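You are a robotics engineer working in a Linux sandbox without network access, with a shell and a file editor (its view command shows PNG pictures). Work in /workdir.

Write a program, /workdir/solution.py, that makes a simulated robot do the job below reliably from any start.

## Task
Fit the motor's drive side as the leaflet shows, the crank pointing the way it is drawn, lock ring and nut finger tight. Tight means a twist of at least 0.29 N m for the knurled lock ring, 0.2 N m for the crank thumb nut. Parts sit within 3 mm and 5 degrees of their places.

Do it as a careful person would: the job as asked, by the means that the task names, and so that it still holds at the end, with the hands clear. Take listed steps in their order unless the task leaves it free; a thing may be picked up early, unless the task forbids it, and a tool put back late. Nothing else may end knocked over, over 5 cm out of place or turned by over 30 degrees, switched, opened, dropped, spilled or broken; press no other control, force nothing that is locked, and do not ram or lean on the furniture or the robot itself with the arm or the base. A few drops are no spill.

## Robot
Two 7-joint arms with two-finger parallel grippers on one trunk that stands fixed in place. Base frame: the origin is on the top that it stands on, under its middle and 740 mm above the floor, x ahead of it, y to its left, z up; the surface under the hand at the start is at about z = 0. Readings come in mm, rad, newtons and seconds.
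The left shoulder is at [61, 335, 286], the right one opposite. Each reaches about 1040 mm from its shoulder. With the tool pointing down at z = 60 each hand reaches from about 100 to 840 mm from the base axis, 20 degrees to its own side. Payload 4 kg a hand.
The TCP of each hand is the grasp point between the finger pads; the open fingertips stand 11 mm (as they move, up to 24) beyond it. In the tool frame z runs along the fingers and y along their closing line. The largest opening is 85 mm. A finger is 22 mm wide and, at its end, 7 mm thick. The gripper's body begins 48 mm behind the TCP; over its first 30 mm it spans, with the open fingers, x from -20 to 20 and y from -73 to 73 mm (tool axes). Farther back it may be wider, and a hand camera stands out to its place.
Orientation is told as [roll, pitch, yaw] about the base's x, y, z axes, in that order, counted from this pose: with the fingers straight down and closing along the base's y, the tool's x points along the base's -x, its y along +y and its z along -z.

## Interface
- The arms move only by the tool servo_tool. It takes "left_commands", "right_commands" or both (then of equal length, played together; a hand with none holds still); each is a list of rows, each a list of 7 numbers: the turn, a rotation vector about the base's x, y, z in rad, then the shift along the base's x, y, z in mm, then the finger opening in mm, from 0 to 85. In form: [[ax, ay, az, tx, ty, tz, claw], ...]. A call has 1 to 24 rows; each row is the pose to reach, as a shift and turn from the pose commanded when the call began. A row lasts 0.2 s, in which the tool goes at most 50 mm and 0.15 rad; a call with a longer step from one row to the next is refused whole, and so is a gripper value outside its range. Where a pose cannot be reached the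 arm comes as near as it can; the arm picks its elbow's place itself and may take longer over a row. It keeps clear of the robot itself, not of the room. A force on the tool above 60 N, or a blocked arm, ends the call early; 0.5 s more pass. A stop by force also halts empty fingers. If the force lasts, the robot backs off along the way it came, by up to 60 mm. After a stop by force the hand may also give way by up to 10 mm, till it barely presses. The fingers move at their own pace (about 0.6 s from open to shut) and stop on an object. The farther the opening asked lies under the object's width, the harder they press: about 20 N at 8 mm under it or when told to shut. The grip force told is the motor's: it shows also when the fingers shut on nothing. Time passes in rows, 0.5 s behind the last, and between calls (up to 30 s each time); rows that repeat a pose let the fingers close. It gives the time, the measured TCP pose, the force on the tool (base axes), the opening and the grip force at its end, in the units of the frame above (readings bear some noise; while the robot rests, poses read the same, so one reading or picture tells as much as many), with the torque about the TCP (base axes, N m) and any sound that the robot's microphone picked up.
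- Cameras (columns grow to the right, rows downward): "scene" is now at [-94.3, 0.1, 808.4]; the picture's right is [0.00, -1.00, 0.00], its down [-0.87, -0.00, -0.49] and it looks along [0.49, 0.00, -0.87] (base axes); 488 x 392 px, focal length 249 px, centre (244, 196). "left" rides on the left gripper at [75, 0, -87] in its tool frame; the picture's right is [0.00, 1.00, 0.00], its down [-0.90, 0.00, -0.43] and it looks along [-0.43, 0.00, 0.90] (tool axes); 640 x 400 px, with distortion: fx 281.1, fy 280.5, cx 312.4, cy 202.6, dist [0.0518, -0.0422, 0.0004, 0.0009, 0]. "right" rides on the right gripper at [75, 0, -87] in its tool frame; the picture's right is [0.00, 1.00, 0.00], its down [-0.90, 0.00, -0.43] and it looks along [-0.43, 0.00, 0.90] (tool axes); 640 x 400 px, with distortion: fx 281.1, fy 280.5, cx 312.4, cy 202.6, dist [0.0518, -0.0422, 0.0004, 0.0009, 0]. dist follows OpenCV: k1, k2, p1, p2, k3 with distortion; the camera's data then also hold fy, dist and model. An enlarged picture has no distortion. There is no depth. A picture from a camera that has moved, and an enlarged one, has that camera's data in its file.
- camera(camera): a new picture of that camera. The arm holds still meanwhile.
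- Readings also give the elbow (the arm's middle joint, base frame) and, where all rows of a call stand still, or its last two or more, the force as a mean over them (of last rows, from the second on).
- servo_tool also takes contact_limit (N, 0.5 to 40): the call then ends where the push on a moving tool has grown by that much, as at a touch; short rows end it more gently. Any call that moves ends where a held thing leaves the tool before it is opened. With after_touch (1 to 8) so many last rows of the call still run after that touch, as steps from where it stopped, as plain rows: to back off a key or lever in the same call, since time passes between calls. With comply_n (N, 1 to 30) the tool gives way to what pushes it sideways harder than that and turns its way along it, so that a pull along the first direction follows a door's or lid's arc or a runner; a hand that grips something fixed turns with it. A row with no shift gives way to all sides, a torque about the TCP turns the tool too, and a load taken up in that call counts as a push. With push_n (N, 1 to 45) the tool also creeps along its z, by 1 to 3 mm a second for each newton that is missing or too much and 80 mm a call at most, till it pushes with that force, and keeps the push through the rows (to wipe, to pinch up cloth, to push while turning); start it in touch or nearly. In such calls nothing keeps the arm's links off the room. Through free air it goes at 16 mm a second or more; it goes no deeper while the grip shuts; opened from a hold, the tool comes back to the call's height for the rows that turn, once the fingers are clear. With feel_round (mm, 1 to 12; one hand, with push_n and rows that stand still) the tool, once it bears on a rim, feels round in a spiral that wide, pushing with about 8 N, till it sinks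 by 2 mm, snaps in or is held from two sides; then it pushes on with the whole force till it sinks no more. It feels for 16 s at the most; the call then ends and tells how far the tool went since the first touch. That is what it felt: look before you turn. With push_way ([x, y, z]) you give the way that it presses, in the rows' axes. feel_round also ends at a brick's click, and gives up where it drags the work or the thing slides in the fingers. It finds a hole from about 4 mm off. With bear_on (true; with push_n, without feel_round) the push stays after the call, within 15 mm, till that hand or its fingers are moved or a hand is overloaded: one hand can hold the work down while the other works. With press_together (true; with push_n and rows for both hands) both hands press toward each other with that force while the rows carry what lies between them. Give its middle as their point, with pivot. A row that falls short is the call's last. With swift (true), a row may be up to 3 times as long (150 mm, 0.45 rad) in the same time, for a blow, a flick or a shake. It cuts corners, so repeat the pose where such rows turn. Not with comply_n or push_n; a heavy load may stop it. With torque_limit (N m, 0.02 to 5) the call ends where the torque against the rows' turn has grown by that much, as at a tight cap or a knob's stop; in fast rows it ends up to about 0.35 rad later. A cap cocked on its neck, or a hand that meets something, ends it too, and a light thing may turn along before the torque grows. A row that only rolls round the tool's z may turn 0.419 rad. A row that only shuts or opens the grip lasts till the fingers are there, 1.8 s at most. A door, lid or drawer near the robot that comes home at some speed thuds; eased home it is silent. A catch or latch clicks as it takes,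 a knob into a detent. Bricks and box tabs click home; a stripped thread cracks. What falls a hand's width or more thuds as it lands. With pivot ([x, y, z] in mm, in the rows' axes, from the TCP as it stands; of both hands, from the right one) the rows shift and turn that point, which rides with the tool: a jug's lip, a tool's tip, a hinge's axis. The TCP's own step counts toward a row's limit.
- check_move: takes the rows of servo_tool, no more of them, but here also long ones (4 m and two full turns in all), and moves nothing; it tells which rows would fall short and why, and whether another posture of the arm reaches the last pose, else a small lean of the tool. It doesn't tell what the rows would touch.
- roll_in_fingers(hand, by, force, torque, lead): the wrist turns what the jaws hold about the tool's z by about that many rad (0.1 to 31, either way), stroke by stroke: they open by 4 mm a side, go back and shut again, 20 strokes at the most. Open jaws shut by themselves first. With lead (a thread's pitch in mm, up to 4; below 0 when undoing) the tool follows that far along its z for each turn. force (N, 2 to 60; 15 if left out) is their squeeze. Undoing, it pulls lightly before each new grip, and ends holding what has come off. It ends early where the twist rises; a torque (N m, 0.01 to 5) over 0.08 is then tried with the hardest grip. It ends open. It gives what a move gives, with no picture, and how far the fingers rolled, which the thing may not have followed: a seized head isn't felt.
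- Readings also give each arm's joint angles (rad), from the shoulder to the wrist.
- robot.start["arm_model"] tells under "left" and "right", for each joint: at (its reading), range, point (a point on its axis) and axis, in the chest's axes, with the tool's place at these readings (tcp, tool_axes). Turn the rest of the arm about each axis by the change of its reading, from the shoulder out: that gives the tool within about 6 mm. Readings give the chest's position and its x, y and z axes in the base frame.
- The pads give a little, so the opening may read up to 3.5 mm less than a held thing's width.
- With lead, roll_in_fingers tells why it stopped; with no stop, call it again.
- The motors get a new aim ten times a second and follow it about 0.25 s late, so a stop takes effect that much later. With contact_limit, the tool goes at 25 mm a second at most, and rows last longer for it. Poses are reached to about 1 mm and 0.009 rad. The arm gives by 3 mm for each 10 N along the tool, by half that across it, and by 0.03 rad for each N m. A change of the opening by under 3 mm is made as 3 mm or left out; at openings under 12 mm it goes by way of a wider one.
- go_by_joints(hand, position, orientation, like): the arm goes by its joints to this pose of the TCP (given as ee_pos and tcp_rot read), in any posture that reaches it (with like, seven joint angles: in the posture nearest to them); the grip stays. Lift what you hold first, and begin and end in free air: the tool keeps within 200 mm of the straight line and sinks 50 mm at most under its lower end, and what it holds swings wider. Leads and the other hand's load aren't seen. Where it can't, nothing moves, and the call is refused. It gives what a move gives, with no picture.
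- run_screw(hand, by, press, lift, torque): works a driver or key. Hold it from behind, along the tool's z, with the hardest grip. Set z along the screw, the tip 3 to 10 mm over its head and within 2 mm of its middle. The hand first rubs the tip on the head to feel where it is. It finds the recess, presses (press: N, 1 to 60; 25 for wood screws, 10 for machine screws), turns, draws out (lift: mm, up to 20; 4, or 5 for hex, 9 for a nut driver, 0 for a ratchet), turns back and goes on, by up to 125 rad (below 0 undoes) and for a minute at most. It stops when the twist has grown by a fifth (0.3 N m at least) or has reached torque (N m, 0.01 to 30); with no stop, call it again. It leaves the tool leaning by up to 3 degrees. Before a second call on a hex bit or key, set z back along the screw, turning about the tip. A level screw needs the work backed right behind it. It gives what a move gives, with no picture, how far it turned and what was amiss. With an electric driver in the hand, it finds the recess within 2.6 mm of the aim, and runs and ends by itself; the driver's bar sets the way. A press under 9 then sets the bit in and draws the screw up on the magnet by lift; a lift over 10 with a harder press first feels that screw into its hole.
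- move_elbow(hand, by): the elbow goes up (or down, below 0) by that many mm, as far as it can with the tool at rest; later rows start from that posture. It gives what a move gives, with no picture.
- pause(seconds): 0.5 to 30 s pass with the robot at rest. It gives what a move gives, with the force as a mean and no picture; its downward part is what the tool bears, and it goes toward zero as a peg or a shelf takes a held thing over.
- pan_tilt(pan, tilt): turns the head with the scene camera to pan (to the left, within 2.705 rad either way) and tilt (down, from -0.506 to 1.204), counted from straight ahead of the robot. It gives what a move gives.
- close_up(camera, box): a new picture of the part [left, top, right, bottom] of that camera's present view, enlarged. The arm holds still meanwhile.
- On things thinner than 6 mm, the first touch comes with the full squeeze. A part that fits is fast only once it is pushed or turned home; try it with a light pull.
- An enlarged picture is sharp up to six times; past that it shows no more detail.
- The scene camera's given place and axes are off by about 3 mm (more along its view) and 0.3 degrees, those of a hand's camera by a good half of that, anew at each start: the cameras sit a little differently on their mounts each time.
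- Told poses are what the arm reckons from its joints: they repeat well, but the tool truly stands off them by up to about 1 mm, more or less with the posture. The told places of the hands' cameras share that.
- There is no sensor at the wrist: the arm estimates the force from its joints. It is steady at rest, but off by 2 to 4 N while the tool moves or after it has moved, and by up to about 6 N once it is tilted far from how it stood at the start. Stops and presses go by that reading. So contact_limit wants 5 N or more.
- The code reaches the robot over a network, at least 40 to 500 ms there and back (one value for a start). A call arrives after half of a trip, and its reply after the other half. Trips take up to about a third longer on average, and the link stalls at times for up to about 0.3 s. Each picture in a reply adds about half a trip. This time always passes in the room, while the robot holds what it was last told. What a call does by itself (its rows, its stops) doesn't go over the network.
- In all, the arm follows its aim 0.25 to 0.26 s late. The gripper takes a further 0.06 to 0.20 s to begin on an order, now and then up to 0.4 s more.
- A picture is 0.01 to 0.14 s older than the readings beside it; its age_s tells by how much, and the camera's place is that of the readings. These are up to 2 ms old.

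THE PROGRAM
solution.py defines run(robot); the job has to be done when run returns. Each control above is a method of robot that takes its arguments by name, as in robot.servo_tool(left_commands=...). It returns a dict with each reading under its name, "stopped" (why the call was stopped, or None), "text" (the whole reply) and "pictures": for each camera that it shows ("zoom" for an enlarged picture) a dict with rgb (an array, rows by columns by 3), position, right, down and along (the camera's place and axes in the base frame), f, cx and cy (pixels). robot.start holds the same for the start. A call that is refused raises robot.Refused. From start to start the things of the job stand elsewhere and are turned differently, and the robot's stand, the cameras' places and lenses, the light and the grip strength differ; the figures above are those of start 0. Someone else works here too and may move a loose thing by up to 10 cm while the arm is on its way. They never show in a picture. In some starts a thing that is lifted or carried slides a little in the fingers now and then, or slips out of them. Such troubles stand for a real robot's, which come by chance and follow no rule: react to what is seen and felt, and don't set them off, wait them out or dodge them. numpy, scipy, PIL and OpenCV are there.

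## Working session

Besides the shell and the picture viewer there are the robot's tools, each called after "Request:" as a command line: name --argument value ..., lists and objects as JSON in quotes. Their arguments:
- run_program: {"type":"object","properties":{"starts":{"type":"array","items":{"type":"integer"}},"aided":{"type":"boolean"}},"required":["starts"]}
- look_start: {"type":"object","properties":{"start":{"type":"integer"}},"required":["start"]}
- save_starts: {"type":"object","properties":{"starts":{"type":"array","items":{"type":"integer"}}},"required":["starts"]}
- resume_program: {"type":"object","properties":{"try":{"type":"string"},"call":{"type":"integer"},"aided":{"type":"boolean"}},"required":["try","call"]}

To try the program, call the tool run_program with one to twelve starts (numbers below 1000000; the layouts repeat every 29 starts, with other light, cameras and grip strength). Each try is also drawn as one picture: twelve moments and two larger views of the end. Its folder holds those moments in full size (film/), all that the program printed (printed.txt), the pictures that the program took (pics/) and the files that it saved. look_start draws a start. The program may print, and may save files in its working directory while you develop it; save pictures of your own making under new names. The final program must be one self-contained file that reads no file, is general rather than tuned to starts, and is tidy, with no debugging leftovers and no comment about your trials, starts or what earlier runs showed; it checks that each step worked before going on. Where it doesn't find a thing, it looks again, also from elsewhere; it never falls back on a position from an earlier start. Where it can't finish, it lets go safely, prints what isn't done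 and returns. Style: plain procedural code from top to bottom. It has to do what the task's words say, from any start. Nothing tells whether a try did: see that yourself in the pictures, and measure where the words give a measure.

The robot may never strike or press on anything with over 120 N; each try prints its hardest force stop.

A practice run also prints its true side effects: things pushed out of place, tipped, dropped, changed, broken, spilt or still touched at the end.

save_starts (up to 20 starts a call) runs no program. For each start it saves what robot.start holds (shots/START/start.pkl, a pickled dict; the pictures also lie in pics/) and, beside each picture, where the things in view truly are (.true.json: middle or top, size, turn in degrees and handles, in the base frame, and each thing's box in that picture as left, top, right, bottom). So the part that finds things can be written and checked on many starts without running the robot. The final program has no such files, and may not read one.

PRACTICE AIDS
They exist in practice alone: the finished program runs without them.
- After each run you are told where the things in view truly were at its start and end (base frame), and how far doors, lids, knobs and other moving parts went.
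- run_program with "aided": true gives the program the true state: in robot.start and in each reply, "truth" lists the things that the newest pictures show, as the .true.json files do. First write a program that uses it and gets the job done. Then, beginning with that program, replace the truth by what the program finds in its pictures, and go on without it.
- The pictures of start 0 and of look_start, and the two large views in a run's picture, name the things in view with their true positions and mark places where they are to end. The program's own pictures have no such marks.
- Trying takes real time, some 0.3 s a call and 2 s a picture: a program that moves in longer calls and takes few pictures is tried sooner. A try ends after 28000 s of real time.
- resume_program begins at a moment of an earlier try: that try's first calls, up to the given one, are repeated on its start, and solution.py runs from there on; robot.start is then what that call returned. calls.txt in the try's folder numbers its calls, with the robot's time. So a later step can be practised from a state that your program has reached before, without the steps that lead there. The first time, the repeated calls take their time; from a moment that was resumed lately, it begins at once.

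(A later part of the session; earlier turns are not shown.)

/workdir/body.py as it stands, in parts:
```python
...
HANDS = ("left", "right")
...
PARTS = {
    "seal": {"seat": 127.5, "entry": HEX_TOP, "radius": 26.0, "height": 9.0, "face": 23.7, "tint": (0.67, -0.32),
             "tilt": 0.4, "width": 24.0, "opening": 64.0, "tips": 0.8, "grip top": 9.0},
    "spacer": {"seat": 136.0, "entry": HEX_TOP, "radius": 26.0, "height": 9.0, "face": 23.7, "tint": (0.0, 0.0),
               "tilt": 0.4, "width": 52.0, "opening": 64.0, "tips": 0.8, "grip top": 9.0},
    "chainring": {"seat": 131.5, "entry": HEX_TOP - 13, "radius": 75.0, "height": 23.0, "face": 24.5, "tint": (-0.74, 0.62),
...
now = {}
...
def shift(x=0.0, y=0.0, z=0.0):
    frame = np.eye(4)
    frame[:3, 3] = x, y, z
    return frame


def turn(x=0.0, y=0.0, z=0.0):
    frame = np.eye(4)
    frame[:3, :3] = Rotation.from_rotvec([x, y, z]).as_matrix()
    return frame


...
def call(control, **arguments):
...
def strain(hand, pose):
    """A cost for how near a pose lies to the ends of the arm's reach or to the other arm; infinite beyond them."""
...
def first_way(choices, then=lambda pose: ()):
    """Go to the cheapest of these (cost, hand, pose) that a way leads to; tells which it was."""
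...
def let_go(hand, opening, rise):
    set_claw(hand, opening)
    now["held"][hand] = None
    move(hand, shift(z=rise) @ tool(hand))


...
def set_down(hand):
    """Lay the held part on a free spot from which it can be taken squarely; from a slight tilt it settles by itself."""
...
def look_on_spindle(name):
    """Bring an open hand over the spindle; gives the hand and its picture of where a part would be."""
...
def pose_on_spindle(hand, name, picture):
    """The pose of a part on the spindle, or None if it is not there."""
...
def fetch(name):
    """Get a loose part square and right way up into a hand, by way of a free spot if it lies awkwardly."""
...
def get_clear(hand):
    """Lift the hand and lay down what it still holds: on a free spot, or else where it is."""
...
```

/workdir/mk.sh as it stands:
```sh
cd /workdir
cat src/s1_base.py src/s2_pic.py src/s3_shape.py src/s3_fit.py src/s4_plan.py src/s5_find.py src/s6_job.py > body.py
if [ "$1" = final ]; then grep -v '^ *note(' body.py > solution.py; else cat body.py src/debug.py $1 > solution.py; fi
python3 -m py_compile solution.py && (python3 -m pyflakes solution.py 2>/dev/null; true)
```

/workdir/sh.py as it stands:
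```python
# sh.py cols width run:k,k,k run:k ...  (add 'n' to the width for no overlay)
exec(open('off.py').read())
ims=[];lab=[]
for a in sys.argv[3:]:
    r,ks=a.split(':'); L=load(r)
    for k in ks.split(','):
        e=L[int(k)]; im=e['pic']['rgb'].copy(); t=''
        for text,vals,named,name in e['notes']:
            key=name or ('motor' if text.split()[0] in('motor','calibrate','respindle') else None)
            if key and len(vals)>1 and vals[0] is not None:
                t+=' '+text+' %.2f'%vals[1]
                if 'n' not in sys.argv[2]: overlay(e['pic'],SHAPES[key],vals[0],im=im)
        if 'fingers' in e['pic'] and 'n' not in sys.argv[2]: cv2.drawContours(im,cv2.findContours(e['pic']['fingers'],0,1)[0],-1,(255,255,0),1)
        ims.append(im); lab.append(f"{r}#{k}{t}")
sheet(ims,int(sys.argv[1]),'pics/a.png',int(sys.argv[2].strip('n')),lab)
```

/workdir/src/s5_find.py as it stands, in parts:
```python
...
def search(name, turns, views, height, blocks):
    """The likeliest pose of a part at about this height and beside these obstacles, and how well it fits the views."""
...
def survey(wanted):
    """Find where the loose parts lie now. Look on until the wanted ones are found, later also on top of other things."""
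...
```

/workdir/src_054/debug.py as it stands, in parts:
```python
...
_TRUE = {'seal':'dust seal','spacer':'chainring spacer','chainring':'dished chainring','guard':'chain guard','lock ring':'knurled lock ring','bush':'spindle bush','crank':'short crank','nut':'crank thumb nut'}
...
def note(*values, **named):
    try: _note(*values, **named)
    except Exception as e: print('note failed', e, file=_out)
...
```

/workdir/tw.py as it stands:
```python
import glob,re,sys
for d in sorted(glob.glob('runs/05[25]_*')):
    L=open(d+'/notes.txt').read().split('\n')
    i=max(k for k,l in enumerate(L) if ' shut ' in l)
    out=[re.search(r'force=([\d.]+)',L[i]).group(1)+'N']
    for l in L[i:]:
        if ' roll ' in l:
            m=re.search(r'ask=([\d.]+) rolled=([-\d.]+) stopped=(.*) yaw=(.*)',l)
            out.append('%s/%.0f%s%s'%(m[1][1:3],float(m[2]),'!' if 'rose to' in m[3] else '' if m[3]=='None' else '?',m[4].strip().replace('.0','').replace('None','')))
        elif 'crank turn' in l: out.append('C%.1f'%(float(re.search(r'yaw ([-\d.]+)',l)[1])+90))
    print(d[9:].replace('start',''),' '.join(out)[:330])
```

Request:
run_program --starts '[1174,1181,1182,1183,1184,1185,1186,1187,1188,1176,1164,1165]'

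```text
start 1174: the program ran to its end; ended at 2139 s after 454 calls; force stops 0; side effects: none; picture: runs/059_start1174/film.png
truly, at the start (base frame, mm): dust seal middle [276.0, 310.0, 14.0], turned -100.0 degrees; chainring spacer middle [132.0, -81.0, 5.0], turned 32.0 degrees; dished chainring middle [423.0, 274.0, 21.0], turned -95.0 degrees; chain guard middle [419.0, -293.0, 20.0], turned -166.0 degrees; spindle bush middle [246.0, -355.0, 14.0], turned -14.0 degrees; short crank middle [142.0, 182.0, 9.0], turned 111.0 degrees; knurled lock ring middle [280.0, -225.0, 15.0], turned 90.0 degrees; crank thumb nut middle [297.0, 58.0, 16.0], turned -159.0 degrees; cradled motor middle [405.0, -5.0, 113.0], turned -90.0 degrees; motor leaflet middle [625.0, 260.0, 133.0], turned -90.0 degrees; drive kit board middle [375.0, -10.0, 5.0], turned -90.0 degrees
truly, at the end (base frame, mm): dust seal middle [404.0, -35.0, 131.0], turned -50.0 degrees; dished chainring middle [404.0, -35.0, 143.0], turned -92.0 degrees; chain guard middle [404.0, -35.0, 154.0], turned -152.0 degrees; short crank middle [404.0, -109.0, 196.0], turned -90.0 degrees; knurled lock ring middle [404.0, -35.0, 171.0], turned 82.0 degrees; crank thumb nut middle [404.0, -35.0, 212.0], turned 101.0 degrees; motor leaflet middle [625.0, 260.0, 133.0], turned -90.0 degrees; cradled motor middle [405.0, -5.0, 113.0], turned -91.0 degrees
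Trying again, as the seal slipped out
Trying again, as the fingers did not get the lock ring
Trying again, as the lock ring is not where it was
Trying again, as the nut does not get tight
The drive side is fitted and finger tight.
END fitted 8 t 2139 real 4045 cpu 58

start 1181: the program ran to its end; ended at 930 s after 342 calls; force stops 0; side effects: none; picture: runs/059_start1181/film.png
truly, at the start (base frame, mm): dust seal middle [185.0, 289.0, 5.0], turned 159.0 degrees; chainring spacer middle [230.0, 50.0, 11.0], turned -173.0 degrees; dished chainring middle [415.0, 225.0, 21.0], turned -78.0 degrees; chain guard middle [406.0, -361.0, 20.0], turned 88.0 degrees; spindle bush middle [232.0, -416.0, 5.0], turned 104.0 degrees; short crank middle [151.0, 173.0, 9.0], turned -151.0 degrees; knurled lock ring middle [179.0, -105.0, 6.0], turned 44.0 degrees; crank thumb nut middle [281.0, -185.0, 16.0], turned -149.0 degrees; cradled motor middle [405.0, -5.0, 113.0], turned -90.0 degrees; motor leaflet middle [635.0, 225.0, 133.0], turned -90.0 degrees; drive kit board middle [375.0, -10.0, 5.0], turned -90.0 degrees
truly, at the end (base frame, mm): chainring spacer middle [405.0, -36.0, 140.0], turned 133.0 degrees; dished chainring middle [405.0, -35.0, 143.0], turned -90.0 degrees; chain guard middle [405.0, -35.0, 154.0], turned 149.0 degrees; short crank middle [404.0, -109.0, 196.0], turned -90.0 degrees; knurled lock ring middle [405.0, -35.0, 171.0], turned 31.0 degrees; crank thumb nut middle [405.0, -35.0, 212.0], turned 143.0 degrees; motor leaflet middle [635.0, 225.0, 133.0], turned -90.0 degrees; cradled motor middle [405.0, -5.0, 113.0], turned -90.0 degrees
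Trying again, as the left arm was stopped: stopped in row 15 (left hand): the held thing left the tool; the commanded pose is now the measured one
Trying again, as the right arm was stopped: stopped in row 4 (right hand): the held thing left the tool; the commanded pose is now the measured one
The drive side is fitted and finger tight.
END fitted 8 t 930 real 1587 cpu 59

start 1182: the program ran to its end; ended at 969 s after 332 calls; force stops 0; side effects: none; picture: runs/059_start1182/film.png
truly, at the start (base frame, mm): dust seal middle [205.0, 363.0, 14.0], turned -30.0 degrees; chainring spacer middle [120.0, -89.0, 5.0], turned -73.0 degrees; dished chainring middle [365.0, 275.0, 21.0], turned -78.0 degrees; chain guard middle [442.0, -225.0, 20.0], turned -4.0 degrees; spindle bush middle [210.0, -295.0, 14.0], turned 87.0 degrees; short crank middle [225.0, 201.0, 18.0], turned -90.0 degrees; knurled lock ring middle [232.0, -105.0, 15.0], turned -44.0 degrees; crank thumb nut middle [196.0, 66.0, 16.0], turned -160.0 degrees; motor leaflet middle [575.0, 310.0, 133.0], turned -90.0 degrees; cradled motor middle [355.0, 45.0, 113.0], turned -90.0 degrees; drive kit board middle [325.0, 40.0, 5.0], turned -90.0 degrees
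truly, at the end (base frame, mm): dished chainring middle [354.0, 15.0, 143.0], turned -91.0 degrees; chain guard middle [354.0, 15.0, 154.0], turned 29.0 degrees; short crank middle [354.0, -59.0, 196.0], turned -90.0 degrees; knurled lock ring middle [355.0, 15.0, 171.0], turned -58.0 degrees; crank thumb nut middle [355.0, 15.0, 212.0], turned 120.0 degrees; motor leaflet middle [575.0, 310.0, 133.0], turned -90.0 degrees; cradled motor middle [355.0, 44.0, 113.0], turned -90.0 degrees
Trying again, as the seal is not where it was
The drive side is fitted and finger tight.
END fitted 8 t 969 real 1701 cpu 54

start 1183: the program ran to its end; ended at 829 s after 302 calls; force stops 0; side effects: none; picture: runs/059_start1183/film.png
truly, at the start (base frame, mm): dust seal middle [226.0, 348.0, 10.0], turned -9.0 degrees; chainring spacer middle [285.0, -140.0, 14.0], turned -90.0 degrees; dished chainring middle [415.0, 225.0, 21.0], turned -78.0 degrees; chain guard middle [458.0, -298.0, 20.0], turned 138.0 degrees; spindle bush middle [294.0, -245.0, 14.0], turned -48.0 degrees; short crank middle [275.0, 151.0, 18.0], turned -90.0 degrees; knurled lock ring middle [163.0, -109.0, 6.0], turned -85.0 degrees; crank thumb nut middle [213.0, 58.0, 7.0], turned 26.0 degrees; cradled motor middle [405.0, -6.0, 113.0], turned -90.0 degrees; motor leaflet middle [625.0, 260.0, 133.0], turned -90.0 degrees; drive kit board middle [375.0, -10.0, 5.0], turned -90.0 degrees
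truly, at the end (base frame, mm): dust seal middle [405.0, -35.0, 131.0], turned -8.0 degrees; chainring spacer middle [404.0, -35.0, 140.0], turned -90.0 degrees; dished chainring middle [405.0, -35.0, 143.0], turned -90.0 degrees; chain guard middle [405.0, -35.0, 154.0], turned 150.0 degrees; spindle bush middle [404.0, -35.0, 182.0], turned -34.0 degrees; short crank middle [405.0, -109.0, 196.0], turned -90.0 degrees; knurled lock ring middle [405.0, -35.0, 171.0], turned -106.0 degrees; crank thumb nut middle [405.0, -35.0, 212.0], turned -42.0 degrees; motor leaflet middle [625.0, 260.0, 133.0], turned -90.0 degrees; cradled motor middle [405.0, -5.0, 113.0], turned -90.0 degrees
The drive side is fitted and finger tight.
END fitted 8 t 829 real 1386 cpu 40

start 1184: the program ran to its end; ended at 1719 s after 455 calls; force stops 0; side effects: none; picture: runs/059_start1184/film.png
truly, at the start (base frame, mm): dust seal middle [226.0, 346.0, 10.0], turned -39.0 degrees; chainring spacer middle [267.0, -100.0, 14.0], turned 12.0 degrees; dished chainring middle [415.0, 225.0, 21.0], turned -78.0 degrees; chain guard middle [449.0, -271.0, 20.0], turned -30.0 degrees; spindle bush middle [226.0, -357.0, 5.0], turned 86.0 degrees; short crank middle [149.0, 188.0, 9.0], turned 108.0 degrees; knurled lock ring middle [284.0, -202.0, 15.0], turned -97.0 degrees; crank thumb nut middle [153.0, -138.0, 7.0], turned -98.0 degrees; motor leaflet middle [625.0, 260.0, 133.0], turned -90.0 degrees; cradled motor middle [405.0, -5.0, 113.0], turned -90.0 degrees; drive kit board middle [375.0, -10.0, 5.0], turned -90.0 degrees
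truly, at the end (base frame, mm): dust seal middle [405.0, -35.0, 131.0], turned 6.0 degrees; chainring spacer middle [405.0, -34.0, 140.0], turned 9.0 degrees; dished chainring middle [405.0, -35.0, 143.0], turned -92.0 degrees; chain guard middle [405.0, -35.0, 154.0], turned 28.0 degrees; short crank middle [405.0, -109.0, 196.0], turned -90.0 degrees; knurled lock ring middle [405.0, -35.0, 171.0], turned -117.0 degrees; crank thumb nut middle [405.0, -35.0, 212.0], turned -158.0 degrees; motor leaflet middle [625.0, 260.0, 133.0], turned -90.0 degrees; cradled motor middle [405.0, -5.0, 113.0], turned -91.0 degrees
Trying again, as the left arm was stopped: stopped in row 3 (left hand): the held thing left the tool; the commanded pose is now the measured one
Trying again, as the right arm was stopped: stopped in row 4 (right hand): the held thing left the tool; the commanded pose is now the measured one
Trying again, as the right arm was stopped: stopped in row 4 (right hand): the held thing left the tool; the commanded pose is now the measured one
The drive side is fitted and finger tight.
END fitted 8 t 1719 real 3085 cpu 74

start 1185: the program ran to its end; ended at 847 s after 345 calls; force stops 0; side effects: none; picture: runs/059_start1185/film.png
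truly, at the start (base frame, mm): dust seal middle [304.0, 299.0, 14.0], turned 156.0 degrees; chainring spacer middle [284.0, -120.0, 14.0], turned -111.0 degrees; dished chainring middle [433.0, 233.0, 21.0], turned -7.0 degrees; chain guard middle [429.0, -269.0, 20.0], turned -77.0 degrees; spindle bush middle [228.0, -243.0, 9.0], turned 35.0 degrees; short crank middle [194.0, 191.0, 15.0], turned -163.0 degrees; knurled lock ring middle [147.0, -126.0, 6.0], turned -137.0 degrees; crank thumb nut middle [295.0, 0.0, 16.0], turned -158.0 degrees; cradled motor middle [405.0, -6.0, 113.0], turned -90.0 degrees; motor leaflet middle [625.0, 260.0, 133.0], turned -90.0 degrees; drive kit board middle [375.0, -10.0, 5.0], turned -90.0 degrees
truly, at the end (base frame, mm): dust seal middle [405.0, -35.0, 131.0], turned 157.0 degrees; chainring spacer middle [404.0, -36.0, 140.0], turned -112.0 degrees; dished chainring middle [405.0, -35.0, 143.0], turned -30.0 degrees; chain guard middle [405.0, -35.0, 154.0], turned -29.0 degrees; spindle bush middle [406.0, -35.0, 182.0], turned -12.0 degrees; short crank middle [404.0, -109.0, 196.0], turned -91.0 degrees; knurled lock ring middle [405.0, -35.0, 171.0], turned -159.0 degrees; crank thumb nut middle [405.0, -35.0, 212.0], turned 113.0 degrees; motor leaflet middle [625.0, 260.0, 133.0], turned -90.0 degrees; cradled motor middle [405.0, -6.0, 113.0], turned -90.0 degrees
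Trying again, as the seal slipped out
Trying again, as the guard is not where it was
The drive side is fitted and finger tight.
END fitted 8 t 847 real 1466 cpu 57

start 1186: the program ran to its end; ended at 1306 s after 367 calls; force stops 0; side effects: none; picture: runs/059_start1186/film.png
truly, at the start (base frame, mm): dust seal middle [314.0, 272.0, 9.0], turned 27.0 degrees; chainring spacer middle [97.0, -163.0, 5.0], turned 32.0 degrees; dished chainring middle [415.0, 125.0, 21.0], turned -78.0 degrees; chain guard middle [456.0, -361.0, 20.0], turned -137.0 degrees; spindle bush middle [169.0, -351.0, 5.0], turned -54.0 degrees; short crank middle [263.0, 34.0, 18.0], turned -102.0 degrees; knurled lock ring middle [271.0, -252.0, 15.0], turned -89.0 degrees; crank thumb nut middle [228.0, -164.0, 9.0], turned -59.0 degrees; cradled motor middle [405.0, -105.0, 113.0], turned -90.0 degrees; motor leaflet middle [625.0, 160.0, 133.0], turned -90.0 degrees; drive kit board middle [375.0, -110.0, 5.0], turned -90.0 degrees
truly, at the end (base frame, mm): dust seal middle [405.0, -135.0, 131.0], turned -21.0 degrees; dished chainring middle [405.0, -135.0, 143.0], turned -91.0 degrees; chain guard middle [405.0, -135.0, 154.0], turned -92.0 degrees; spindle bush middle [405.0, -135.0, 182.0], turned -10.0 degrees; short crank middle [404.0, -209.0, 196.0], turned -91.0 degrees; knurled lock ring middle [405.0, -135.0, 171.0], turned -107.0 degrees; crank thumb nut middle [405.0, -135.0, 212.0], turned -114.0 degrees; motor leaflet middle [625.0, 160.0, 133.0], turned -90.0 degrees
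Trying again, as the spacer is not where it was
The drive side is fitted and finger tight.
END fitted 8 t 1306 real 2361 cpu 56

start 1187: the program ran to its end; ended at 1229 s after 376 calls; force stops 0; side effects: none; picture: runs/059_start1187/film.png
truly, at the start (base frame, mm): dust seal middle [197.0, 316.0, 10.0], turned -98.0 degrees; chainring spacer middle [78.0, -122.0, 5.0], turned 109.0 degrees; dished chainring middle [365.0, 175.0, 21.0], turned -78.0 degrees; chain guard middle [387.0, -319.0, 20.0], turned -130.0 degrees; spindle bush middle [213.0, -312.0, 14.0], turned -45.0 degrees; short crank middle [225.0, 101.0, 18.0], turned -90.0 degrees; knurled lock ring middle [224.0, -113.0, 15.0], turned -95.0 degrees; crank thumb nut middle [175.0, -22.0, 7.0], turned 4.0 degrees; cradled motor middle [355.0, -56.0, 113.0], turned -90.0 degrees; motor leaflet middle [577.0, 231.0, 133.0], turned -89.0 degrees; drive kit board middle [325.0, -60.0, 5.0], turned -90.0 degrees
truly, at the end (base frame, mm): dust seal middle [355.0, -85.0, 131.0], turned -96.0 degrees; dished chainring middle [355.0, -85.0, 143.0], turned -151.0 degrees; chain guard middle [355.0, -85.0, 154.0], turned -92.0 degrees; spindle bush middle [355.0, -85.0, 182.0], turned -121.0 degrees; short crank middle [354.0, -159.0, 196.0], turned -90.0 degrees; knurled lock ring middle [355.0, -85.0, 171.0], turned -54.0 degrees; crank thumb nut middle [355.0, -85.0, 212.0], turned -100.0 degrees; motor leaflet middle [577.0, 231.0, 133.0], turned -89.0 degrees
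Trying again, as the spacer is not where it was
The drive side is fitted and finger tight.
END fitted 8 t 1229 real 2054 cpu 57

start 1188: the program ran to its end; ended at 1047 s after 386 calls; force stops 0; side effects: none; picture: runs/059_start1188/film.png
truly, at the start (base frame, mm): dust seal middle [233.0, 385.0, 14.0], turned 105.0 degrees; chainring spacer middle [198.0, -73.0, 14.0], turned 11.0 degrees; dished chainring middle [365.0, 275.0, 21.0], turned -78.0 degrees; chain guard middle [412.0, -285.0, 19.0], turned -71.0 degrees; spindle bush middle [270.0, -239.0, 14.0], turned 5.0 degrees; short crank middle [225.0, 201.0, 18.0], turned -90.0 degrees; knurled lock ring middle [251.0, -148.0, 15.0], turned 108.0 degrees; crank thumb nut middle [180.0, -157.0, 11.0], turned -133.0 degrees; cradled motor middle [355.0, 45.0, 113.0], turned -90.0 degrees; motor leaflet middle [577.0, 322.0, 133.0], turned -91.0 degrees; drive kit board middle [325.0, 40.0, 5.0], turned -90.0 degrees
truly, at the end (base frame, mm): dust seal middle [355.0, 15.0, 131.0], turned 56.0 degrees; chainring spacer middle [355.0, 16.0, 140.0], turned -7.0 degrees; dished chainring middle [355.0, 15.0, 143.0], turned -90.0 degrees; chain guard middle [355.0, 15.0, 154.0], turned -30.0 degrees; spindle bush middle [355.0, 15.0, 182.0], turned 4.0 degrees; short crank middle [355.0, -59.0, 196.0], turned -90.0 degrees; knurled lock ring middle [355.0, 15.0, 171.0], turned 95.0 degrees; crank thumb nut middle [355.0, 15.0, 212.0], turned 140.0 degrees; motor leaflet middle [577.0, 322.0, 133.0], turned -91.0 degrees; cradled motor middle [355.0, 45.0, 113.0], turned -90.0 degrees
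Trying again, as the right arm was stopped: stopped in row 12 (right hand): the held thing left the tool; the commanded pose is now the measured one
Trying again, as the chainring slipped out
Trying again, as the left arm was stopped: stopped in row 4 (left hand): the held thing left the tool; the commanded pose is now the measured one
The drive side is fitted and finger tight.
END fitted 8 t 1046 real 1685 cpu 79

start 1176: the program ran to its end; ended at 979 s after 356 calls; force stops 0; side effects: none; picture: runs/059_start1176/film.png
truly, at the start (base frame, mm): dust seal middle [149.0, 266.0, 5.0], turned -56.0 degrees; chainring spacer middle [148.0, -169.0, 5.0], turned -172.0 degrees; dished chainring middle [415.0, 125.0, 21.0], turned -78.0 degrees; chain guard middle [476.0, -426.0, 19.0], turned -28.0 degrees; spindle bush middle [266.0, -446.0, 14.0], turned 39.0 degrees; short crank middle [292.0, -10.0, 18.0], turned 89.0 degrees; knurled lock ring middle [249.0, -319.0, 15.0], turned -152.0 degrees; crank thumb nut middle [224.0, -53.0, 7.0], turned 21.0 degrees; cradled motor middle [405.0, -106.0, 113.0], turned -90.0 degrees; motor leaflet middle [624.0, 169.0, 133.0], turned -90.0 degrees; drive kit board middle [375.0, -110.0, 5.0], turned -90.0 degrees
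truly, at the end (base frame, mm): dished chainring middle [405.0, -135.0, 143.0], turned -90.0 degrees; chain guard middle [405.0, -135.0, 154.0], turned -30.0 degrees; spindle bush middle [405.0, -135.0, 182.0], turned 83.0 degrees; short crank middle [405.0, -209.0, 196.0], turned -90.0 degrees; knurled lock ring middle [405.0, -135.0, 171.0], turned -124.0 degrees; crank thumb nut middle [405.0, -135.0, 212.0], turned -23.0 degrees; motor leaflet middle [624.0, 169.0, 133.0], turned -90.0 degrees
Trying again, as the seal slipped out
The drive side is fitted and finger tight.
END fitted 8 t 978 real 1678 cpu 53

start 1164: the program ran to its end; ended at 981 s after 314 calls; force stops 0; side effects: none; picture: runs/059_start1164/film.png
truly, at the start (base frame, mm): dust seal middle [158.0, 290.0, 5.0], turned -106.0 degrees; chainring spacer middle [164.0, -164.0, 5.0], turned -112.0 degrees; dished chainring middle [415.0, 307.0, 21.0], turned -106.0 degrees; chain guard middle [460.0, -327.0, 20.0], turned -97.0 degrees; spindle bush middle [278.0, -378.0, 10.0], turned -69.0 degrees; short crank middle [199.0, 181.0, 15.0], turned 180.0 degrees; knurled lock ring middle [289.0, -161.0, 15.0], turned 140.0 degrees; crank thumb nut middle [161.0, -73.0, 7.0], turned 78.0 degrees; cradled motor middle [405.0, -5.0, 113.0], turned -90.0 degrees; motor leaflet middle [632.0, 250.0, 133.0], turned -90.0 degrees; drive kit board middle [375.0, -10.0, 5.0], turned -90.0 degrees
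truly, at the end (base frame, mm): dished chainring middle [405.0, -35.0, 143.0], turned -91.0 degrees; chain guard middle [405.0, -35.0, 154.0], turned -91.0 degrees; short crank middle [405.0, -109.0, 196.0], turned -89.0 degrees; knurled lock ring middle [405.0, -35.0, 171.0], turned 116.0 degrees; crank thumb nut middle [405.0, -35.0, 212.0], turned 6.0 degrees; motor leaflet middle [632.0, 250.0, 133.0], turned -90.0 degrees; cradled motor middle [405.0, -6.0, 113.0], turned -90.0 degrees
The drive side is fitted and finger tight.
END fitted 8 t 981 real 1636 cpu 41

start 1165: the program ran to its end; ended at 1207 s after 372 calls; force stops 0; side effects: none; picture: runs/059_start1165/film.png
truly, at the start (base frame, mm): dust seal middle [285.0, 290.0, 14.0], turned -90.0 degrees; chainring spacer middle [295.0, 16.0, 14.0], turned 94.0 degrees; dished chainring middle [415.0, 225.0, 21.0], turned -78.0 degrees; chain guard middle [438.0, -277.0, 20.0], turned -71.0 degrees; spindle bush middle [233.0, -308.0, 10.0], turned -58.0 degrees; short crank middle [275.0, 151.0, 18.0], turned -90.0 degrees; knurled lock ring middle [95.0, -91.0, 6.0], turned 104.0 degrees; crank thumb nut middle [231.0, 8.0, 11.0], turned 79.0 degrees; motor leaflet middle [625.0, 260.0, 133.0], turned -90.0 degrees; cradled motor middle [405.0, -6.0, 113.0], turned -90.0 degrees; drive kit board middle [375.0, -10.0, 5.0], turned -90.0 degrees
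truly, at the end (base frame, mm): dust seal middle [405.0, -35.0, 131.0], turned -83.0 degrees; chainring spacer middle [405.0, -34.0, 140.0], turned 65.0 degrees; dished chainring middle [405.0, -35.0, 143.0], turned -91.0 degrees; chain guard middle [405.0, -35.0, 154.0], turned -92.0 degrees; short crank middle [405.0, -109.0, 196.0], turned -90.0 degrees; knurled lock ring middle [405.0, -35.0, 171.0], turned 80.0 degrees; crank thumb nut middle [405.0, -35.0, 212.0], turned -36.0 degrees; motor leaflet middle [625.0, 260.0, 133.0], turned -90.0 degrees; cradled motor middle [405.0, -6.0, 113.0], turned -91.0 degrees
The drive side is fitted and finger tight.
END fitted 8 t 1207 real 2142 cpu 50
```

```bash
cd /workdir; ls -la solution.py; sed -i "s#runs/05\[25\]_\*#runs/059_*#" tw.py; python3 tw.py | cut -c1-260; for s in 1174; do grep -B7 -A3 "TROUBLE the fingers\|TROUBLE the lock" runs/059_start$s/notes.txt | grep -v "count=0\|check" | cut -c1-150; done
```

```text
-rw-r--r-- 1 agent agent 81519 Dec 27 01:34 solution.py
1164 28.30N .4/15 .4/16 .4/7? .4/5 .4/5 .4/5 .4/5 .2/1! .2/0! C-3.1 .2/3 C-2.8 .2/0! C0.5
1165 25.90N .4/15 .4/16 .4/10? .4/7 .4/5 .4/5 .4/5 .4/5 .2/0! .2/1! C-3.3 .2/0! C-0.1
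1174 22.30N .4/18 .4/13 .4/10? .4/5 .4/5 .4/5 .4/5 .4/5 .4/5 .2/5 .2/5 .2/5 .2/5 .2/5 .2/5 .2/5 .2/5 .2/5 .4/5 .4/5 .4/5 .4/5 .4/5 .4/5 .2/5 .2/5 .2/3! C-3.9 .2/3 C-0.7 .2/3 C-1.4 .2/3 C-0.1
1176 32.60N .4/14 .4/16 .4/8? .4/5 .4/5 .4/5 .2/0! .2/0! C-2.8 .2/0! C0.1
1181 36.70N .4/18 .4/13 .4/8? .4/5 .4/5 .4/5 .2/0! .2/0! C-3.1 .2/0! C-0.5
1182 36.60N .4/17 .4/16 .4/6? .4/5 .4/5 .4/5 .4/5 .2/0! .2/5 .2/0! C-2.9 .2/0! C-0.1
1183 34.60N .4/16 .4/13 .4/7 .4/5 .4/5 .4/5 .2/0! .2/0! C-2.9 .2/0! C-0.3
1184 21.60N .4/17 .4/16 .4/10 .4/5 .4/5 .4/5 .4/5 .4/5 .4/5 .2/4! .2/5 .2/5 .2/5 .2/5 .2/5 .2/3! C-3.7 .2/3 C-1.5 .2/3 C-1.0 .2/3 C-2.2 .2/3 C-0.2
1185 33.60N .4/18 .4/13 .4/8! .4/5? .4/5 .4/1! C-3.2 .2/0! C-0.6
1186 21.00N .4/15 .4/16 .4/13 .4/5 .4/5 .4/5 .4/5 .4/5 .4/5 .2/5 .2/0! .2/4! C-3.5 .2/1! C-1.6 .2/1! C-0.4
1187 21.50N .4/17 .4/16 .4/5 .4/5 .4/5 .4/5 .4/5 .4/5 .4/5 .2/0! .2/0! C-3.5 .2/0! C-0.7
1188 31.50N .4/17 .4/16 .4/5 .4/5 .4/5 .4/5 .2/0! .2/0! C-2.9 .2/0! C0.0
234 #34 on spindle guard [404.5 -34.6 142.8] tilt(0.6 0.3) yaw -89.6 0.70 home=0.56 
239 #34 hover right [282.0 -225.1 151.9] tilt(0.0 -0.0) yaw 120.0 best=17.97 lean=0.00 elbow=5.51 
239 #35 sight lock ring [279.6 -225.1 10.1] tilt(0.8 0.2) yaw 0.0 0.62 colour=True 
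250 #35 hover left [279.5 -224.8 151.9] tilt(0.0 0.0) yaw 90.0 best=44.61 lean=0.00 elbow=47.73 
251 #36 sight lock ring [279.2 -226.1 9.6] tilt(0.3 -0.1) yaw 0.0 0.68 colour=True 
255 #36 feel_to short=1.05 stopped= force=[-0.2, -0.4, 0.2] 
256 #36 shut opening=35.10 force=0.10 
257 #36 TROUBLE the fingers did not get the lock ring 
261 #36 feel_to short=0.64 stopped= force=[-1.8, 0.2, -0.8] 
264 #36 hover left [279.2 -225.8 151.9] tilt(0.0 0.0) yaw 120.0 best=71.28 lean=0.00 elbow=29.81 
264 #37 sight lock ring [258.5 -220.4 15.2] tilt(0.0 0.0) yaw 0.0 0.07 colour=False 
272 #39 TROUBLE the lock ring is not where it was 
288 #39 hover left [293.4 -128.1 151.9] tilt(0.0 -0.0) yaw 30.0 best=19.58 lean=0.00 elbow=51.60 
288 #40 sight lock ring [288.5 -129.1 9.7] tilt(0.3 -0.5) yaw -0.0 0.59 colour=True 
291 #40 hover left [288.6 -129.0 151.9] tilt(0.0 -0.0) yaw 30.0 best=14.12 lean=0.00 elbow=51.89 
```

```bash
cd /workdir && for s in 1181 1184 1188; do echo == $s; grep "TROUBLE\|sight\|on spindle\|set down\|again\|offer" runs/059_start$s/notes.txt | sed 's/ colour=True//; s/ yaw [-0-9.]*//; s/the commanded.*//; s/was stopped: stopped//' | grep -A4 TROUBLE | cut -c1-110; done
```

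```text
== 1181
124 #18 TROUBLE the left arm  in row 15 (left hand): the held thing left the tool; 
128 #19 on spindle spacer [404.5 -35.3 153.8] tilt(-9.7 22.5) 0.71 home=0.42 
138 #19 again [412.7 -31.3 174.4] tilt(-9.9 22.5) opening=52.00 force=35.10 
149 #23 on spindle spacer [404.7 -36.0 136.9] tilt(-0.1 -0.3) 0.88 home=0.70 
154 #24 sight chainring [415.3 224.3 8.2] tilt(0.1 0.9) 0.65 
--
201 #32 TROUBLE the right arm  in row 4 (right hand): the held thing left the tool; 
207 #33 on spindle guard None 0.00 home=0.17 
223 #36 sight guard [404.2 -359.8 8.3] tilt(0.2 0.4) 0.58 
227 #37 sight guard [404.4 -359.9 8.7] tilt(0.7 -0.1) 0.60 
249 #41 on spindle guard [404.3 -34.2 143.1] tilt(-0.1 0.0) 0.79 home=0.63 
== 1184
160 #24 TROUBLE the left arm  in row 3 (left hand): the held thing left the tool; 
164 #25 on spindle chainring None 0.00 home=0.20 
182 #28 sight chainring [418.5 225.1 8.5] tilt(0.3 0.8) 0.66 
186 #29 sight chainring [418.8 225.0 8.7] tilt(0.1 0.8) 0.64 
207 #33 on spindle chainring [406.9 -34.9 131.3] tilt(0.1 0.2) 0.85 home=0.68 
--
224 #35 TROUBLE the right arm  in row 4 (right hand): the held thing left the tool; 
229 #36 on spindle guard None 0.00 home=0.18 
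245 #39 sight guard [453.5 -270.5 8.7] tilt(0.5 -0.1) 0.58 
248 #40 sight guard [453.0 -270.8 8.9] tilt(0.6 -0.4) 0.58 
270 #44 on spindle guard [405.8 -33.8 143.1] tilt(0.4 0.1) 0.72 home=0.57 
--
799 #60 TROUBLE the right arm  in row 4 (right hand): the held thing left the tool; 
809 #61 on spindle crank None 0.00 home=0.20 
828 #64 sight crank [172.9 119.8 -2.7] tilt(1.5 0.2) 0.64 
831 #65 sight crank [173.2 119.2 -2.1] tilt(1.5 -0.7) 0.66 
854 #69 on spindle crank [405.7 -33.7 187.1] tilt(3.6 0.4) 0.60 home=0.46 
== 1188
150 #17 TROUBLE the right arm  in row 12 (right hand): the held thing left the tool; 
154 #18 on spindle spacer None 0.00 home=0.43 
180 #25 sight spacer [332.4 -266.1 12.9] tilt(-1.1 -8.3) 0.77 
185 #26 sight spacer [332.9 -266.1 13.2] tilt(-1.1 -8.7) 0.70 
196 #26 set down [342.0 -169.7 53.5] tilt(29.7 17.4) choices=117 
--
256 #34 TROUBLE the chainring slipped out 
263 #35 on spindle chainring None 0.00 home=0.19 
281 #38 sight chainring [362.5 276.4 8.6] tilt(0.7 0.9) 0.66 
285 #39 sight chainring [362.6 276.2 8.8] tilt(0.6 1.0) 0.62 
292 #39 TROUBLE the left arm  in row 4 (left hand): the held thing left the tool; 
298 #40 on spindle chainring None 0.00 home=0.19 
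316 #43 sight chainring [363.6 276.0 8.7] tilt(0.5 0.9) 0.66 
320 #44 sight chainring [363.5 276.1 8.7] tilt(0.6 1.0) 0.62 
345 #48 on spindle chainring [353.9 16.1 130.9] tilt(0.1 0.1) 0.76 home=0.60 
```

```bash
cd /workdir && cat > sl.py <<'EOF'
import glob,re,collections
c=collections.defaultdict(list); n=0
for d in sorted(glob.glob('runs/0[345][0-9]_*')):
    try: L=open(d+'/notes.txt').read().split('\n')
    except Exception: continue
    if not any('calibrate' in l for l in L): continue
    n+=1; name=None; pos=None
    for i,l in enumerate(L):
        m=re.search(r'(?:sight|hold) ([a-z ]+) \[(\S+) (\S+) (\S+)\]',l)
        if m: name=m[1]; pos=[float(m[k]) for k in (2,3,4)]
        if 'TROUBLE' in l and ('left the tool' in l or 'slipped' in l) and not (name=='seal' and 'slipped' in l):
            r=re.search(r'row (\d+)',l); nxt=[re.search(r'(sight|on spindle) '+name+r' \[(\S+) (\S+) (\S+)\] tilt\((\S+) (\S+)\)',x) for x in L[i:]]; nxt=[x for x in nxt if x][:1]
            s='?' if not nxt else '%s%.0f/z%.0f/t%.0f'%('S' if nxt[0][1]!='sight' else '',((float(nxt[0][2])-pos[0])**2+(float(nxt[0][3])-pos[1])**2)**.5,float(nxt[0][4]),(float(nxt[0][5])**2+float(nxt[0][6])**2)**.5)
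            c[name].append('r%s:%s'%(r[1] if r else '-',s))
print(n,'runs')
for k,v in c.items(): print(k,len(v),' '.join(v))
EOF
python3 sl.py
```

```text
60 runs
bush 4 r14:142/z10/t1 r13:103/z0/t0 r10:72/z10/t1 r6:35/z13/t0
seal 5 r4:25/z7/t15 r12:? r15:169/z-0/t0 r3:7/z8/t19 r1:13/z0/t0
chainring 7 r4:1/z10/t0 r4:1/z8/t1 r-:S0/z132/t0 r11:91/z9/t0 r3:2/z8/t1 r-:2/z9/t1 r4:1/z9/t1
guard 5 r3:1/z9/t0 r9:50/z8/t0 r-:S0/z143/t0 r4:2/z8/t0 r4:3/z9/t1
crank 3 r4:10/z-7/t1 r2:453/z-1/t0 r4:1/z-3/t2
lock ring 1 r4:1/z10/t1
nut 1 r12:137/z14/t0
spacer 2 r15:S196/z154/t25 r12:235/z13/t8
```

```bash
cd /workdir && cat > t11.py <<'EOF'
WHICH='052_start67'
def test(hand):
    survey(PARTS)
    for name,spot in (('guard',(110,-10,228)),('chainring',(-150,0,228)),('crank',(20,-70,228))):
        try:
            hand=fetch(name)
            pose=now['spindle']@shift(*spot)
            first_way([(strain(hand,pose@s@np.linalg.inv(now['held'][hand][1])),hand,pose@s@np.linalg.inv(now['held'][hand][1])) for s in ([np.eye(4)] if name=='crank' else [turn(z=k) for k in range(6)])])
            let_go(hand,85,70); call('pause',seconds=2); r=call('camera',camera='scene')
            note('DROPPED',str([(o['centre'],o['tilt']) for o in r['truth'] if o['name']==_TRUE[name]]))
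        except Trouble as t: note('TROUBLE0 %s'%t); continue
        for k in range(3):
            try:
                for h in HANDS: get_clear(h)
                if name not in now['places']:
                    hand, picture = look_on_spindle(name)
                    note('onsp',pose_on_spindle(hand, name, picture) is not None)
                hand=fetch(name)
                note('FETCHED')
                set_down(hand); get_clear(hand)
                break
            except Trouble as t:
                note('TROUBLE %s'%t)
EOF
python3 rs.py t11.py 052_start67
```

```text
(no output)
```

Request:
resume_program --try "runs/052_start67" --call 29 --aided true

```text
start 67: the program ran to its end; ended at 1887 s after 1068 calls; force stops 0; side effects: drive ring was dropped, not set down; drive guard was dropped, not set down; drive crank was dropped, not set down; picture: runs/060_start67/film.png
truly, at the start (base frame, mm): dust seal middle [177.0, 342.0, 14.0], turned 2.0 degrees; chainring spacer middle [118.0, -22.0, 9.0], turned 113.0 degrees; dished chainring middle [315.0, 325.0, 21.0], turned -78.0 degrees; chain guard middle [343.0, -177.0, 20.0], turned 79.0 degrees; short crank middle [175.0, 127.0, 18.0], turned -94.0 degrees; knurled lock ring middle [188.0, -109.0, 15.0], turned 76.0 degrees; crank thumb nut middle [94.0, -114.0, 7.0], turned -158.0 degrees; cradled motor middle [305.0, 94.0, 113.0], turned -90.0 degrees; motor leaflet middle [528.0, 354.0, 133.0], turned -89.0 degrees; drive kit board middle [275.0, 90.0, 5.0], turned -90.0 degrees
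truly, at the end (base frame, mm): dust seal middle [177.0, 342.0, 14.0], turned 2.0 degrees; chainring spacer middle [118.0, -22.0, 9.0], turned 113.0 degrees; dished chainring middle [305.0, 218.0, 79.0], turned -89.0 degrees; chain guard middle [394.0, -63.0, 27.0], turned 131.0 degrees; spindle bush middle [185.0, -172.0, 14.0], turned -74.0 degrees; short crank middle [190.0, -6.0, 17.0], turned -72.0 degrees; knurled lock ring middle [188.0, -109.0, 15.0], turned 76.0 degrees; crank thumb nut middle [94.0, -114.0, 7.0], turned -158.0 degrees; motor leaflet middle [528.0, 354.0, 133.0], turned -89.0 degrees; cradled motor middle [305.0, 94.0, 113.0], turned -90.0 degrees
END fitted 0 t 1886 real 3506 cpu 485
```

```bash
cd /workdir; grep -v "count=0\|hover\|feel_to\|check\|elbow\|None 0.00 count" runs/060_start67/notes.txt | sed 's/ colour=True//; s/kept=.*pitch/pitch/; s/ yaw [-0-9.]*//' | cut -c1-140 | sed -n '/DROPPED/,$p' | head -50
```

```text
93 #4 DROPPED [([297.0, -52.0, 80.0], 52)] 
96 #5 on spindle guard [304.7 64.5 143.9] tilt(0.4 -0.7) 0.15 home=0.12  | true [297.0, -52.0, 80.0] t52 y157.0 err [  7.5 116.4  74.9]
96 #5 onsp False 
104 #9 survey guard [-48.2 300.2 3.4] tilt(-0.8 2.3) 0.10 count=1  | true [297.0, -52.0, 80.0] t52 y157.0 err [-344.7  352.3  -65.6]
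104 #11 survey guard [-106.7 -307.8 3.1] tilt(0.3 1.0) 0.10 count=2  | true [297.0, -52.0, 80.0] t52 y157.0 err [-403.5 -255.9  -65.9]
127 #13 survey guard [332.8 -29.8 127.0] tilt(-3.4 3.1) 0.17 count=3  | true [297.0, -52.0, 80.0] t52 y157.0 err [36.4 22.9 57.9]
144 #15 survey guard [266.6 81.7 128.6] tilt(-1.3 -2.1) 0.10 count=4  | true [297.0, -52.0, 80.0] t52 y157.0 err [-30.8 133.9  59.6]
176 #19 survey guard [294.9 -15.7 1.9] tilt(5.6 0.3) 0.21 count=6  | true [297.0, -52.0, 80.0] t52 y157.0 err [ -2.1  35.2 -67.1]
205 #23 survey guard [-95.7 -394.3 3.6] tilt(-0.5 -0.9) 0.09 count=8  | true [297.0, -52.0, 80.0] t52 y157.0 err [-392.9 -342.2  -65.4]
222 #27 survey guard [344.2 -46.7 3.8] tilt(2.0 -3.2) 0.16 count=10  | true [297.0, -52.0, 80.0] t52 y157.0 err [ 46.6   4.9 -65.2]
232 #29 survey guard [295.6 -32.8 5.9] tilt(-3.8 0.2) 0.14 count=11  | true [297.0, -52.0, 80.0] t52 y157.0 err [ -1.4  19.9 -63.1]
277 #35 survey guard [388.4 -255.9 4.6] tilt(-2.2 -0.4) 0.09 count=14  | true [297.0, -52.0, 80.0] t52 y157.0 err [  91.4 -203.5  -64.5]
277 #35 TROUBLE the guard is not to be seen 
287 #36 on spindle guard [304.2 65.0 143.3] tilt(0.4 -0.0) 0.19 home=0.16  | true [297.0, -52.0, 80.0] t52 y157.0 err [  7.2 116.9  74.3]
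287 #36 onsp False 
293 #40 survey guard [390.3 424.9 3.1] tilt(1.8 -2.5) 0.10 count=1  | true [297.0, -52.0, 80.0] t52 y157.0 err [ 92.8 476.5 -65.9]
293 #42 survey guard [388.2 -245.7 4.1] tilt(1.3 -1.1) 0.08 count=2  | true [297.0, -52.0, 80.0] t52 y157.0 err [  91.  -194.   -64.9]
318 #44 survey guard [282.4 23.4 124.6] tilt(3.9 1.1) 0.13 count=3  | true [297.0, -52.0, 80.0] t52 y157.0 err [-14.4  74.6  55.6]
335 #46 survey guard [347.3 76.6 124.4] tilt(-4.1 -0.8) 0.12 count=4  | true [297.0, -52.0, 80.0] t52 y157.0 err [ 50.2 129.4  55.3]
368 #50 survey guard [301.2 -28.7 2.1] tilt(2.3 2.1) 0.21 count=6  | true [297.0, -52.0, 80.0] t52 y157.0 err [  4.6  22.8 -66.9]
397 #54 survey guard [-96.7 -395.0 2.4] tilt(-0.8 -0.5) 0.09 count=8  | true [297.0, -52.0, 80.0] t52 y157.0 err [-393.8 -342.8  -66.6]
413 #58 survey guard [337.3 -37.4 5.2] tilt(-2.4 1.2) 0.17 count=10  | true [297.0, -52.0, 80.0] t52 y157.0 err [ 40.5  15.1 -63.8]
423 #60 survey guard [241.5 -56.4 3.7] tilt(-2.2 -0.3) 0.17 count=11  | true [297.0, -52.0, 80.0] t52 y157.0 err [-55.6  -3.9 -65.3]
467 #66 survey guard [387.4 -251.0 4.0] tilt(0.2 0.7) 0.09 count=14  | true [297.0, -52.0, 80.0] t52 y157.0 err [  90.5 -199.   -65. ]
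467 #66 TROUBLE the guard is not to be seen 
478 #67 on spindle guard [304.0 65.0 143.0] tilt(0.1 -0.1) 0.19 home=0.15  | true [297.0, -52.0, 80.0] t52 y157.0 err [  7. 117.  74.]
478 #67 onsp False 
484 #73 survey guard [-103.1 -304.1 5.5] tilt(2.0 -0.1) 0.11 count=2  | true [297.0, -52.0, 80.0] t52 y157.0 err [-400.2 -252.5  -63.5]
508 #75 survey guard [334.0 -29.4 126.0] tilt(-1.5 2.4) 0.16 count=3  | true [297.0, -52.0, 80.0] t52 y157.0 err [37.5 22.9 57. ]
525 #77 survey guard [267.5 81.7 130.0] tilt(-0.1 0.0) 0.10 count=4  | true [297.0, -52.0, 80.0] t52 y157.0 err [-29.5 133.7  61. ]
558 #81 survey guard [295.4 -16.3 1.6] tilt(3.6 0.3) 0.21 count=6  | true [297.0, -52.0, 80.0] t52 y157.0 err [ -1.5  35.1 -67.4]
586 #85 survey guard [-96.4 -396.5 3.4] tilt(-2.3 0.1) 0.10 count=8  | true [297.0, -52.0, 80.0] t52 y157.0 err [-393.4 -344.1  -65.7]
602 #89 survey guard [335.8 -57.5 3.6] tilt(1.6 3.2) 0.15 count=10  | true [297.0, -52.0, 80.0] t52 y157.0 err [ 39.4  -5.8 -65.4]
613 #91 survey guard [295.1 -32.6 7.0] tilt(-2.9 0.6) 0.14 count=11  | true [297.0, -52.0, 80.0] t52 y157.0 err [ -1.7  20.  -62. ]
642 #95 survey guard [388.9 427.3 4.0] tilt(0.2 -0.5) 0.10 count=13  | true [297.0, -52.0, 80.0] t52 y157.0 err [ 91.9 479.2 -65. ]
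659 #97 survey guard [387.0 -260.1 4.2] tilt(1.2 2.4) 0.09 count=14  | true [297.0, -52.0, 80.0] t52 y157.0 err [  90.4 -208.3  -64.9]
659 #97 TROUBLE the guard is not to be seen 
669 #98 sight chainring [314.5 325.0 8.0] tilt(0.4 0.3) 0.64  | true [315.0, 325.0, 21.0] t0 y-78.0 err [-0.5 -0.1 -1.5]
673 #99 sight chainring [314.4 325.3 8.7] tilt(0.2 0.9) 0.61  | true [315.0, 325.0, 21.0] t0 y-78.0 err [-0.5  0.2 -0.8]
678 #99 shut opening=56.00 force=30.80 
680 #100 hold chainring [314.4 325.4 58.1] tilt(-0.3 0.2) 0.57 pitch=0.65  | true [315.0, 325.0, 70.0] t0 y-78.0 err [-0.5  0.4 -0.4]
689 #100 DROPPED [([304.0, 218.0, 79.0], 61)] 
693 #101 on spindle chainring None 0.00 home=0.15 
693 #101 onsp False 
699 #105 survey guard [15.6 274.4 4.0] tilt(1.6 1.5) 0.10 count=1  | true [297.0, -52.0, 80.0] t52 y157.0 err [-281.2  326.1  -65. ]
699 #107 survey guard [-103.9 -305.7 3.5] tilt(0.1 -1.5) 0.11 count=2  | true [297.0, -52.0, 80.0] t52 y157.0 err [-401.1 -253.7  -65.5]
758 #113 survey chainring [300.4 201.0 2.8] tilt(-1.2 -2.5) 0.18 count=5  | true [304.0, 218.0, 79.0] t61 y-89.0 err [ -4.1 -16.7 -64.7]
805 #121 survey chainring [236.4 190.7 4.0] tilt(-1.9 -1.5) 0.14 count=9  | true [304.0, 218.0, 79.0] t61 y-89.0 err [-67.9 -26.9 -63.6]
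834 #127 survey chainring [108.2 -120.1 3.9] tilt(-1.9 1.8) 0.10 count=12  | true [304.0, 218.0, 79.0] t61 y-89.0 err [-195.4 -337.8  -63.6]
864 #131 TROUBLE the chainring is not to be seen 
```

```bash
cd /workdir && grep -v "survey\|hover\|feel_to\|check\|elbow\|on spindle" runs/060_start67/notes.txt | sed 's/ colour=True//; s/kept=.*pitch/pitch/; s/ yaw [-0-9.]*//' | cut -c1-140 | tail -22; python3 sh.py 4 360n 060_start67:7,13,19,29,102,111,113,121
```

```text
864 #131 TROUBLE the chainring is not to be seen 
872 #132 onsp False 
1043 #162 TROUBLE the chainring is not to be seen 
1051 #163 onsp False 
1217 #193 TROUBLE the chainring is not to be seen 
1231 #194 sight crank [184.7 200.1 4.9] tilt(-2.5 -10.8) 0.53  | true [175.0, 127.0, 18.0] t0 y-94.0 err [ 1.7 -0.2 -2.1]
1235 #195 sight crank [181.2 199.9 5.9] tilt(-1.1 -0.4) 0.53  | true [175.0, 127.0, 18.0] t0 y-94.0 err [ 0.3 -0.6 -1.8]
1240 #196 sight crank [181.2 199.9 6.3] tilt(-1.1 -0.3) 0.54  | true [175.0, 127.0, 18.0] t0 y-94.0 err [ 0.3 -0.7 -1.4]
1245 #196 shut opening=28.00 force=31.60 
1257 #196 set down [337.6 -151.9 56.2] tilt(-0.1 -10.0) choices=154 
1263 #197 sight crank [340.2 -84.7 23.0] tilt(4.9 -6.9) 0.49  | true [341.0, -158.0, 27.0] t8 y-89.0 err [ 0.3 -1.2 -1.2]
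1268 #198 sight crank [340.0 -84.3 23.7] tilt(5.1 -5.4) 0.56  | true [341.0, -158.0, 27.0] t8 y-89.0 err [ 0.2 -0.8 -0.7]
1273 #198 shut opening=26.80 force=32.10 
1274 #199 hold crank [339.3 -84.7 72.7] tilt(5.0 -5.3) 0.43 pitch=0.32  | true [341.0, -158.0, 76.0] t8 y-88.0 err [-0.2 -1.2 -0.7]
1286 #199 DROPPED [([190.0, -6.0, 17.0], 179)] 
1289 #200 onsp False 
1319 #203 sight crank [166.6 65.9 12.5] tilt(-1.0 2.3) 0.49 colour=False  | true [190.0, -6.0, 17.0] t179 y-72.0 err [-1.1  1.3  4.9]
1325 #205 TROUBLE the crank is not where it was 
1347 #206 sight crank [167.5 65.8 12.5] tilt(0.0 0.1) 0.50 colour=False  | true [190.0, -6.0, 17.0] t179 y-72.0 err [-0.6  1.1  4.5]
1606 #236 TROUBLE the crank is not where it was 
1627 #237 onsp False 
1886 #267 TROUBLE the crank is not to be seen 
```

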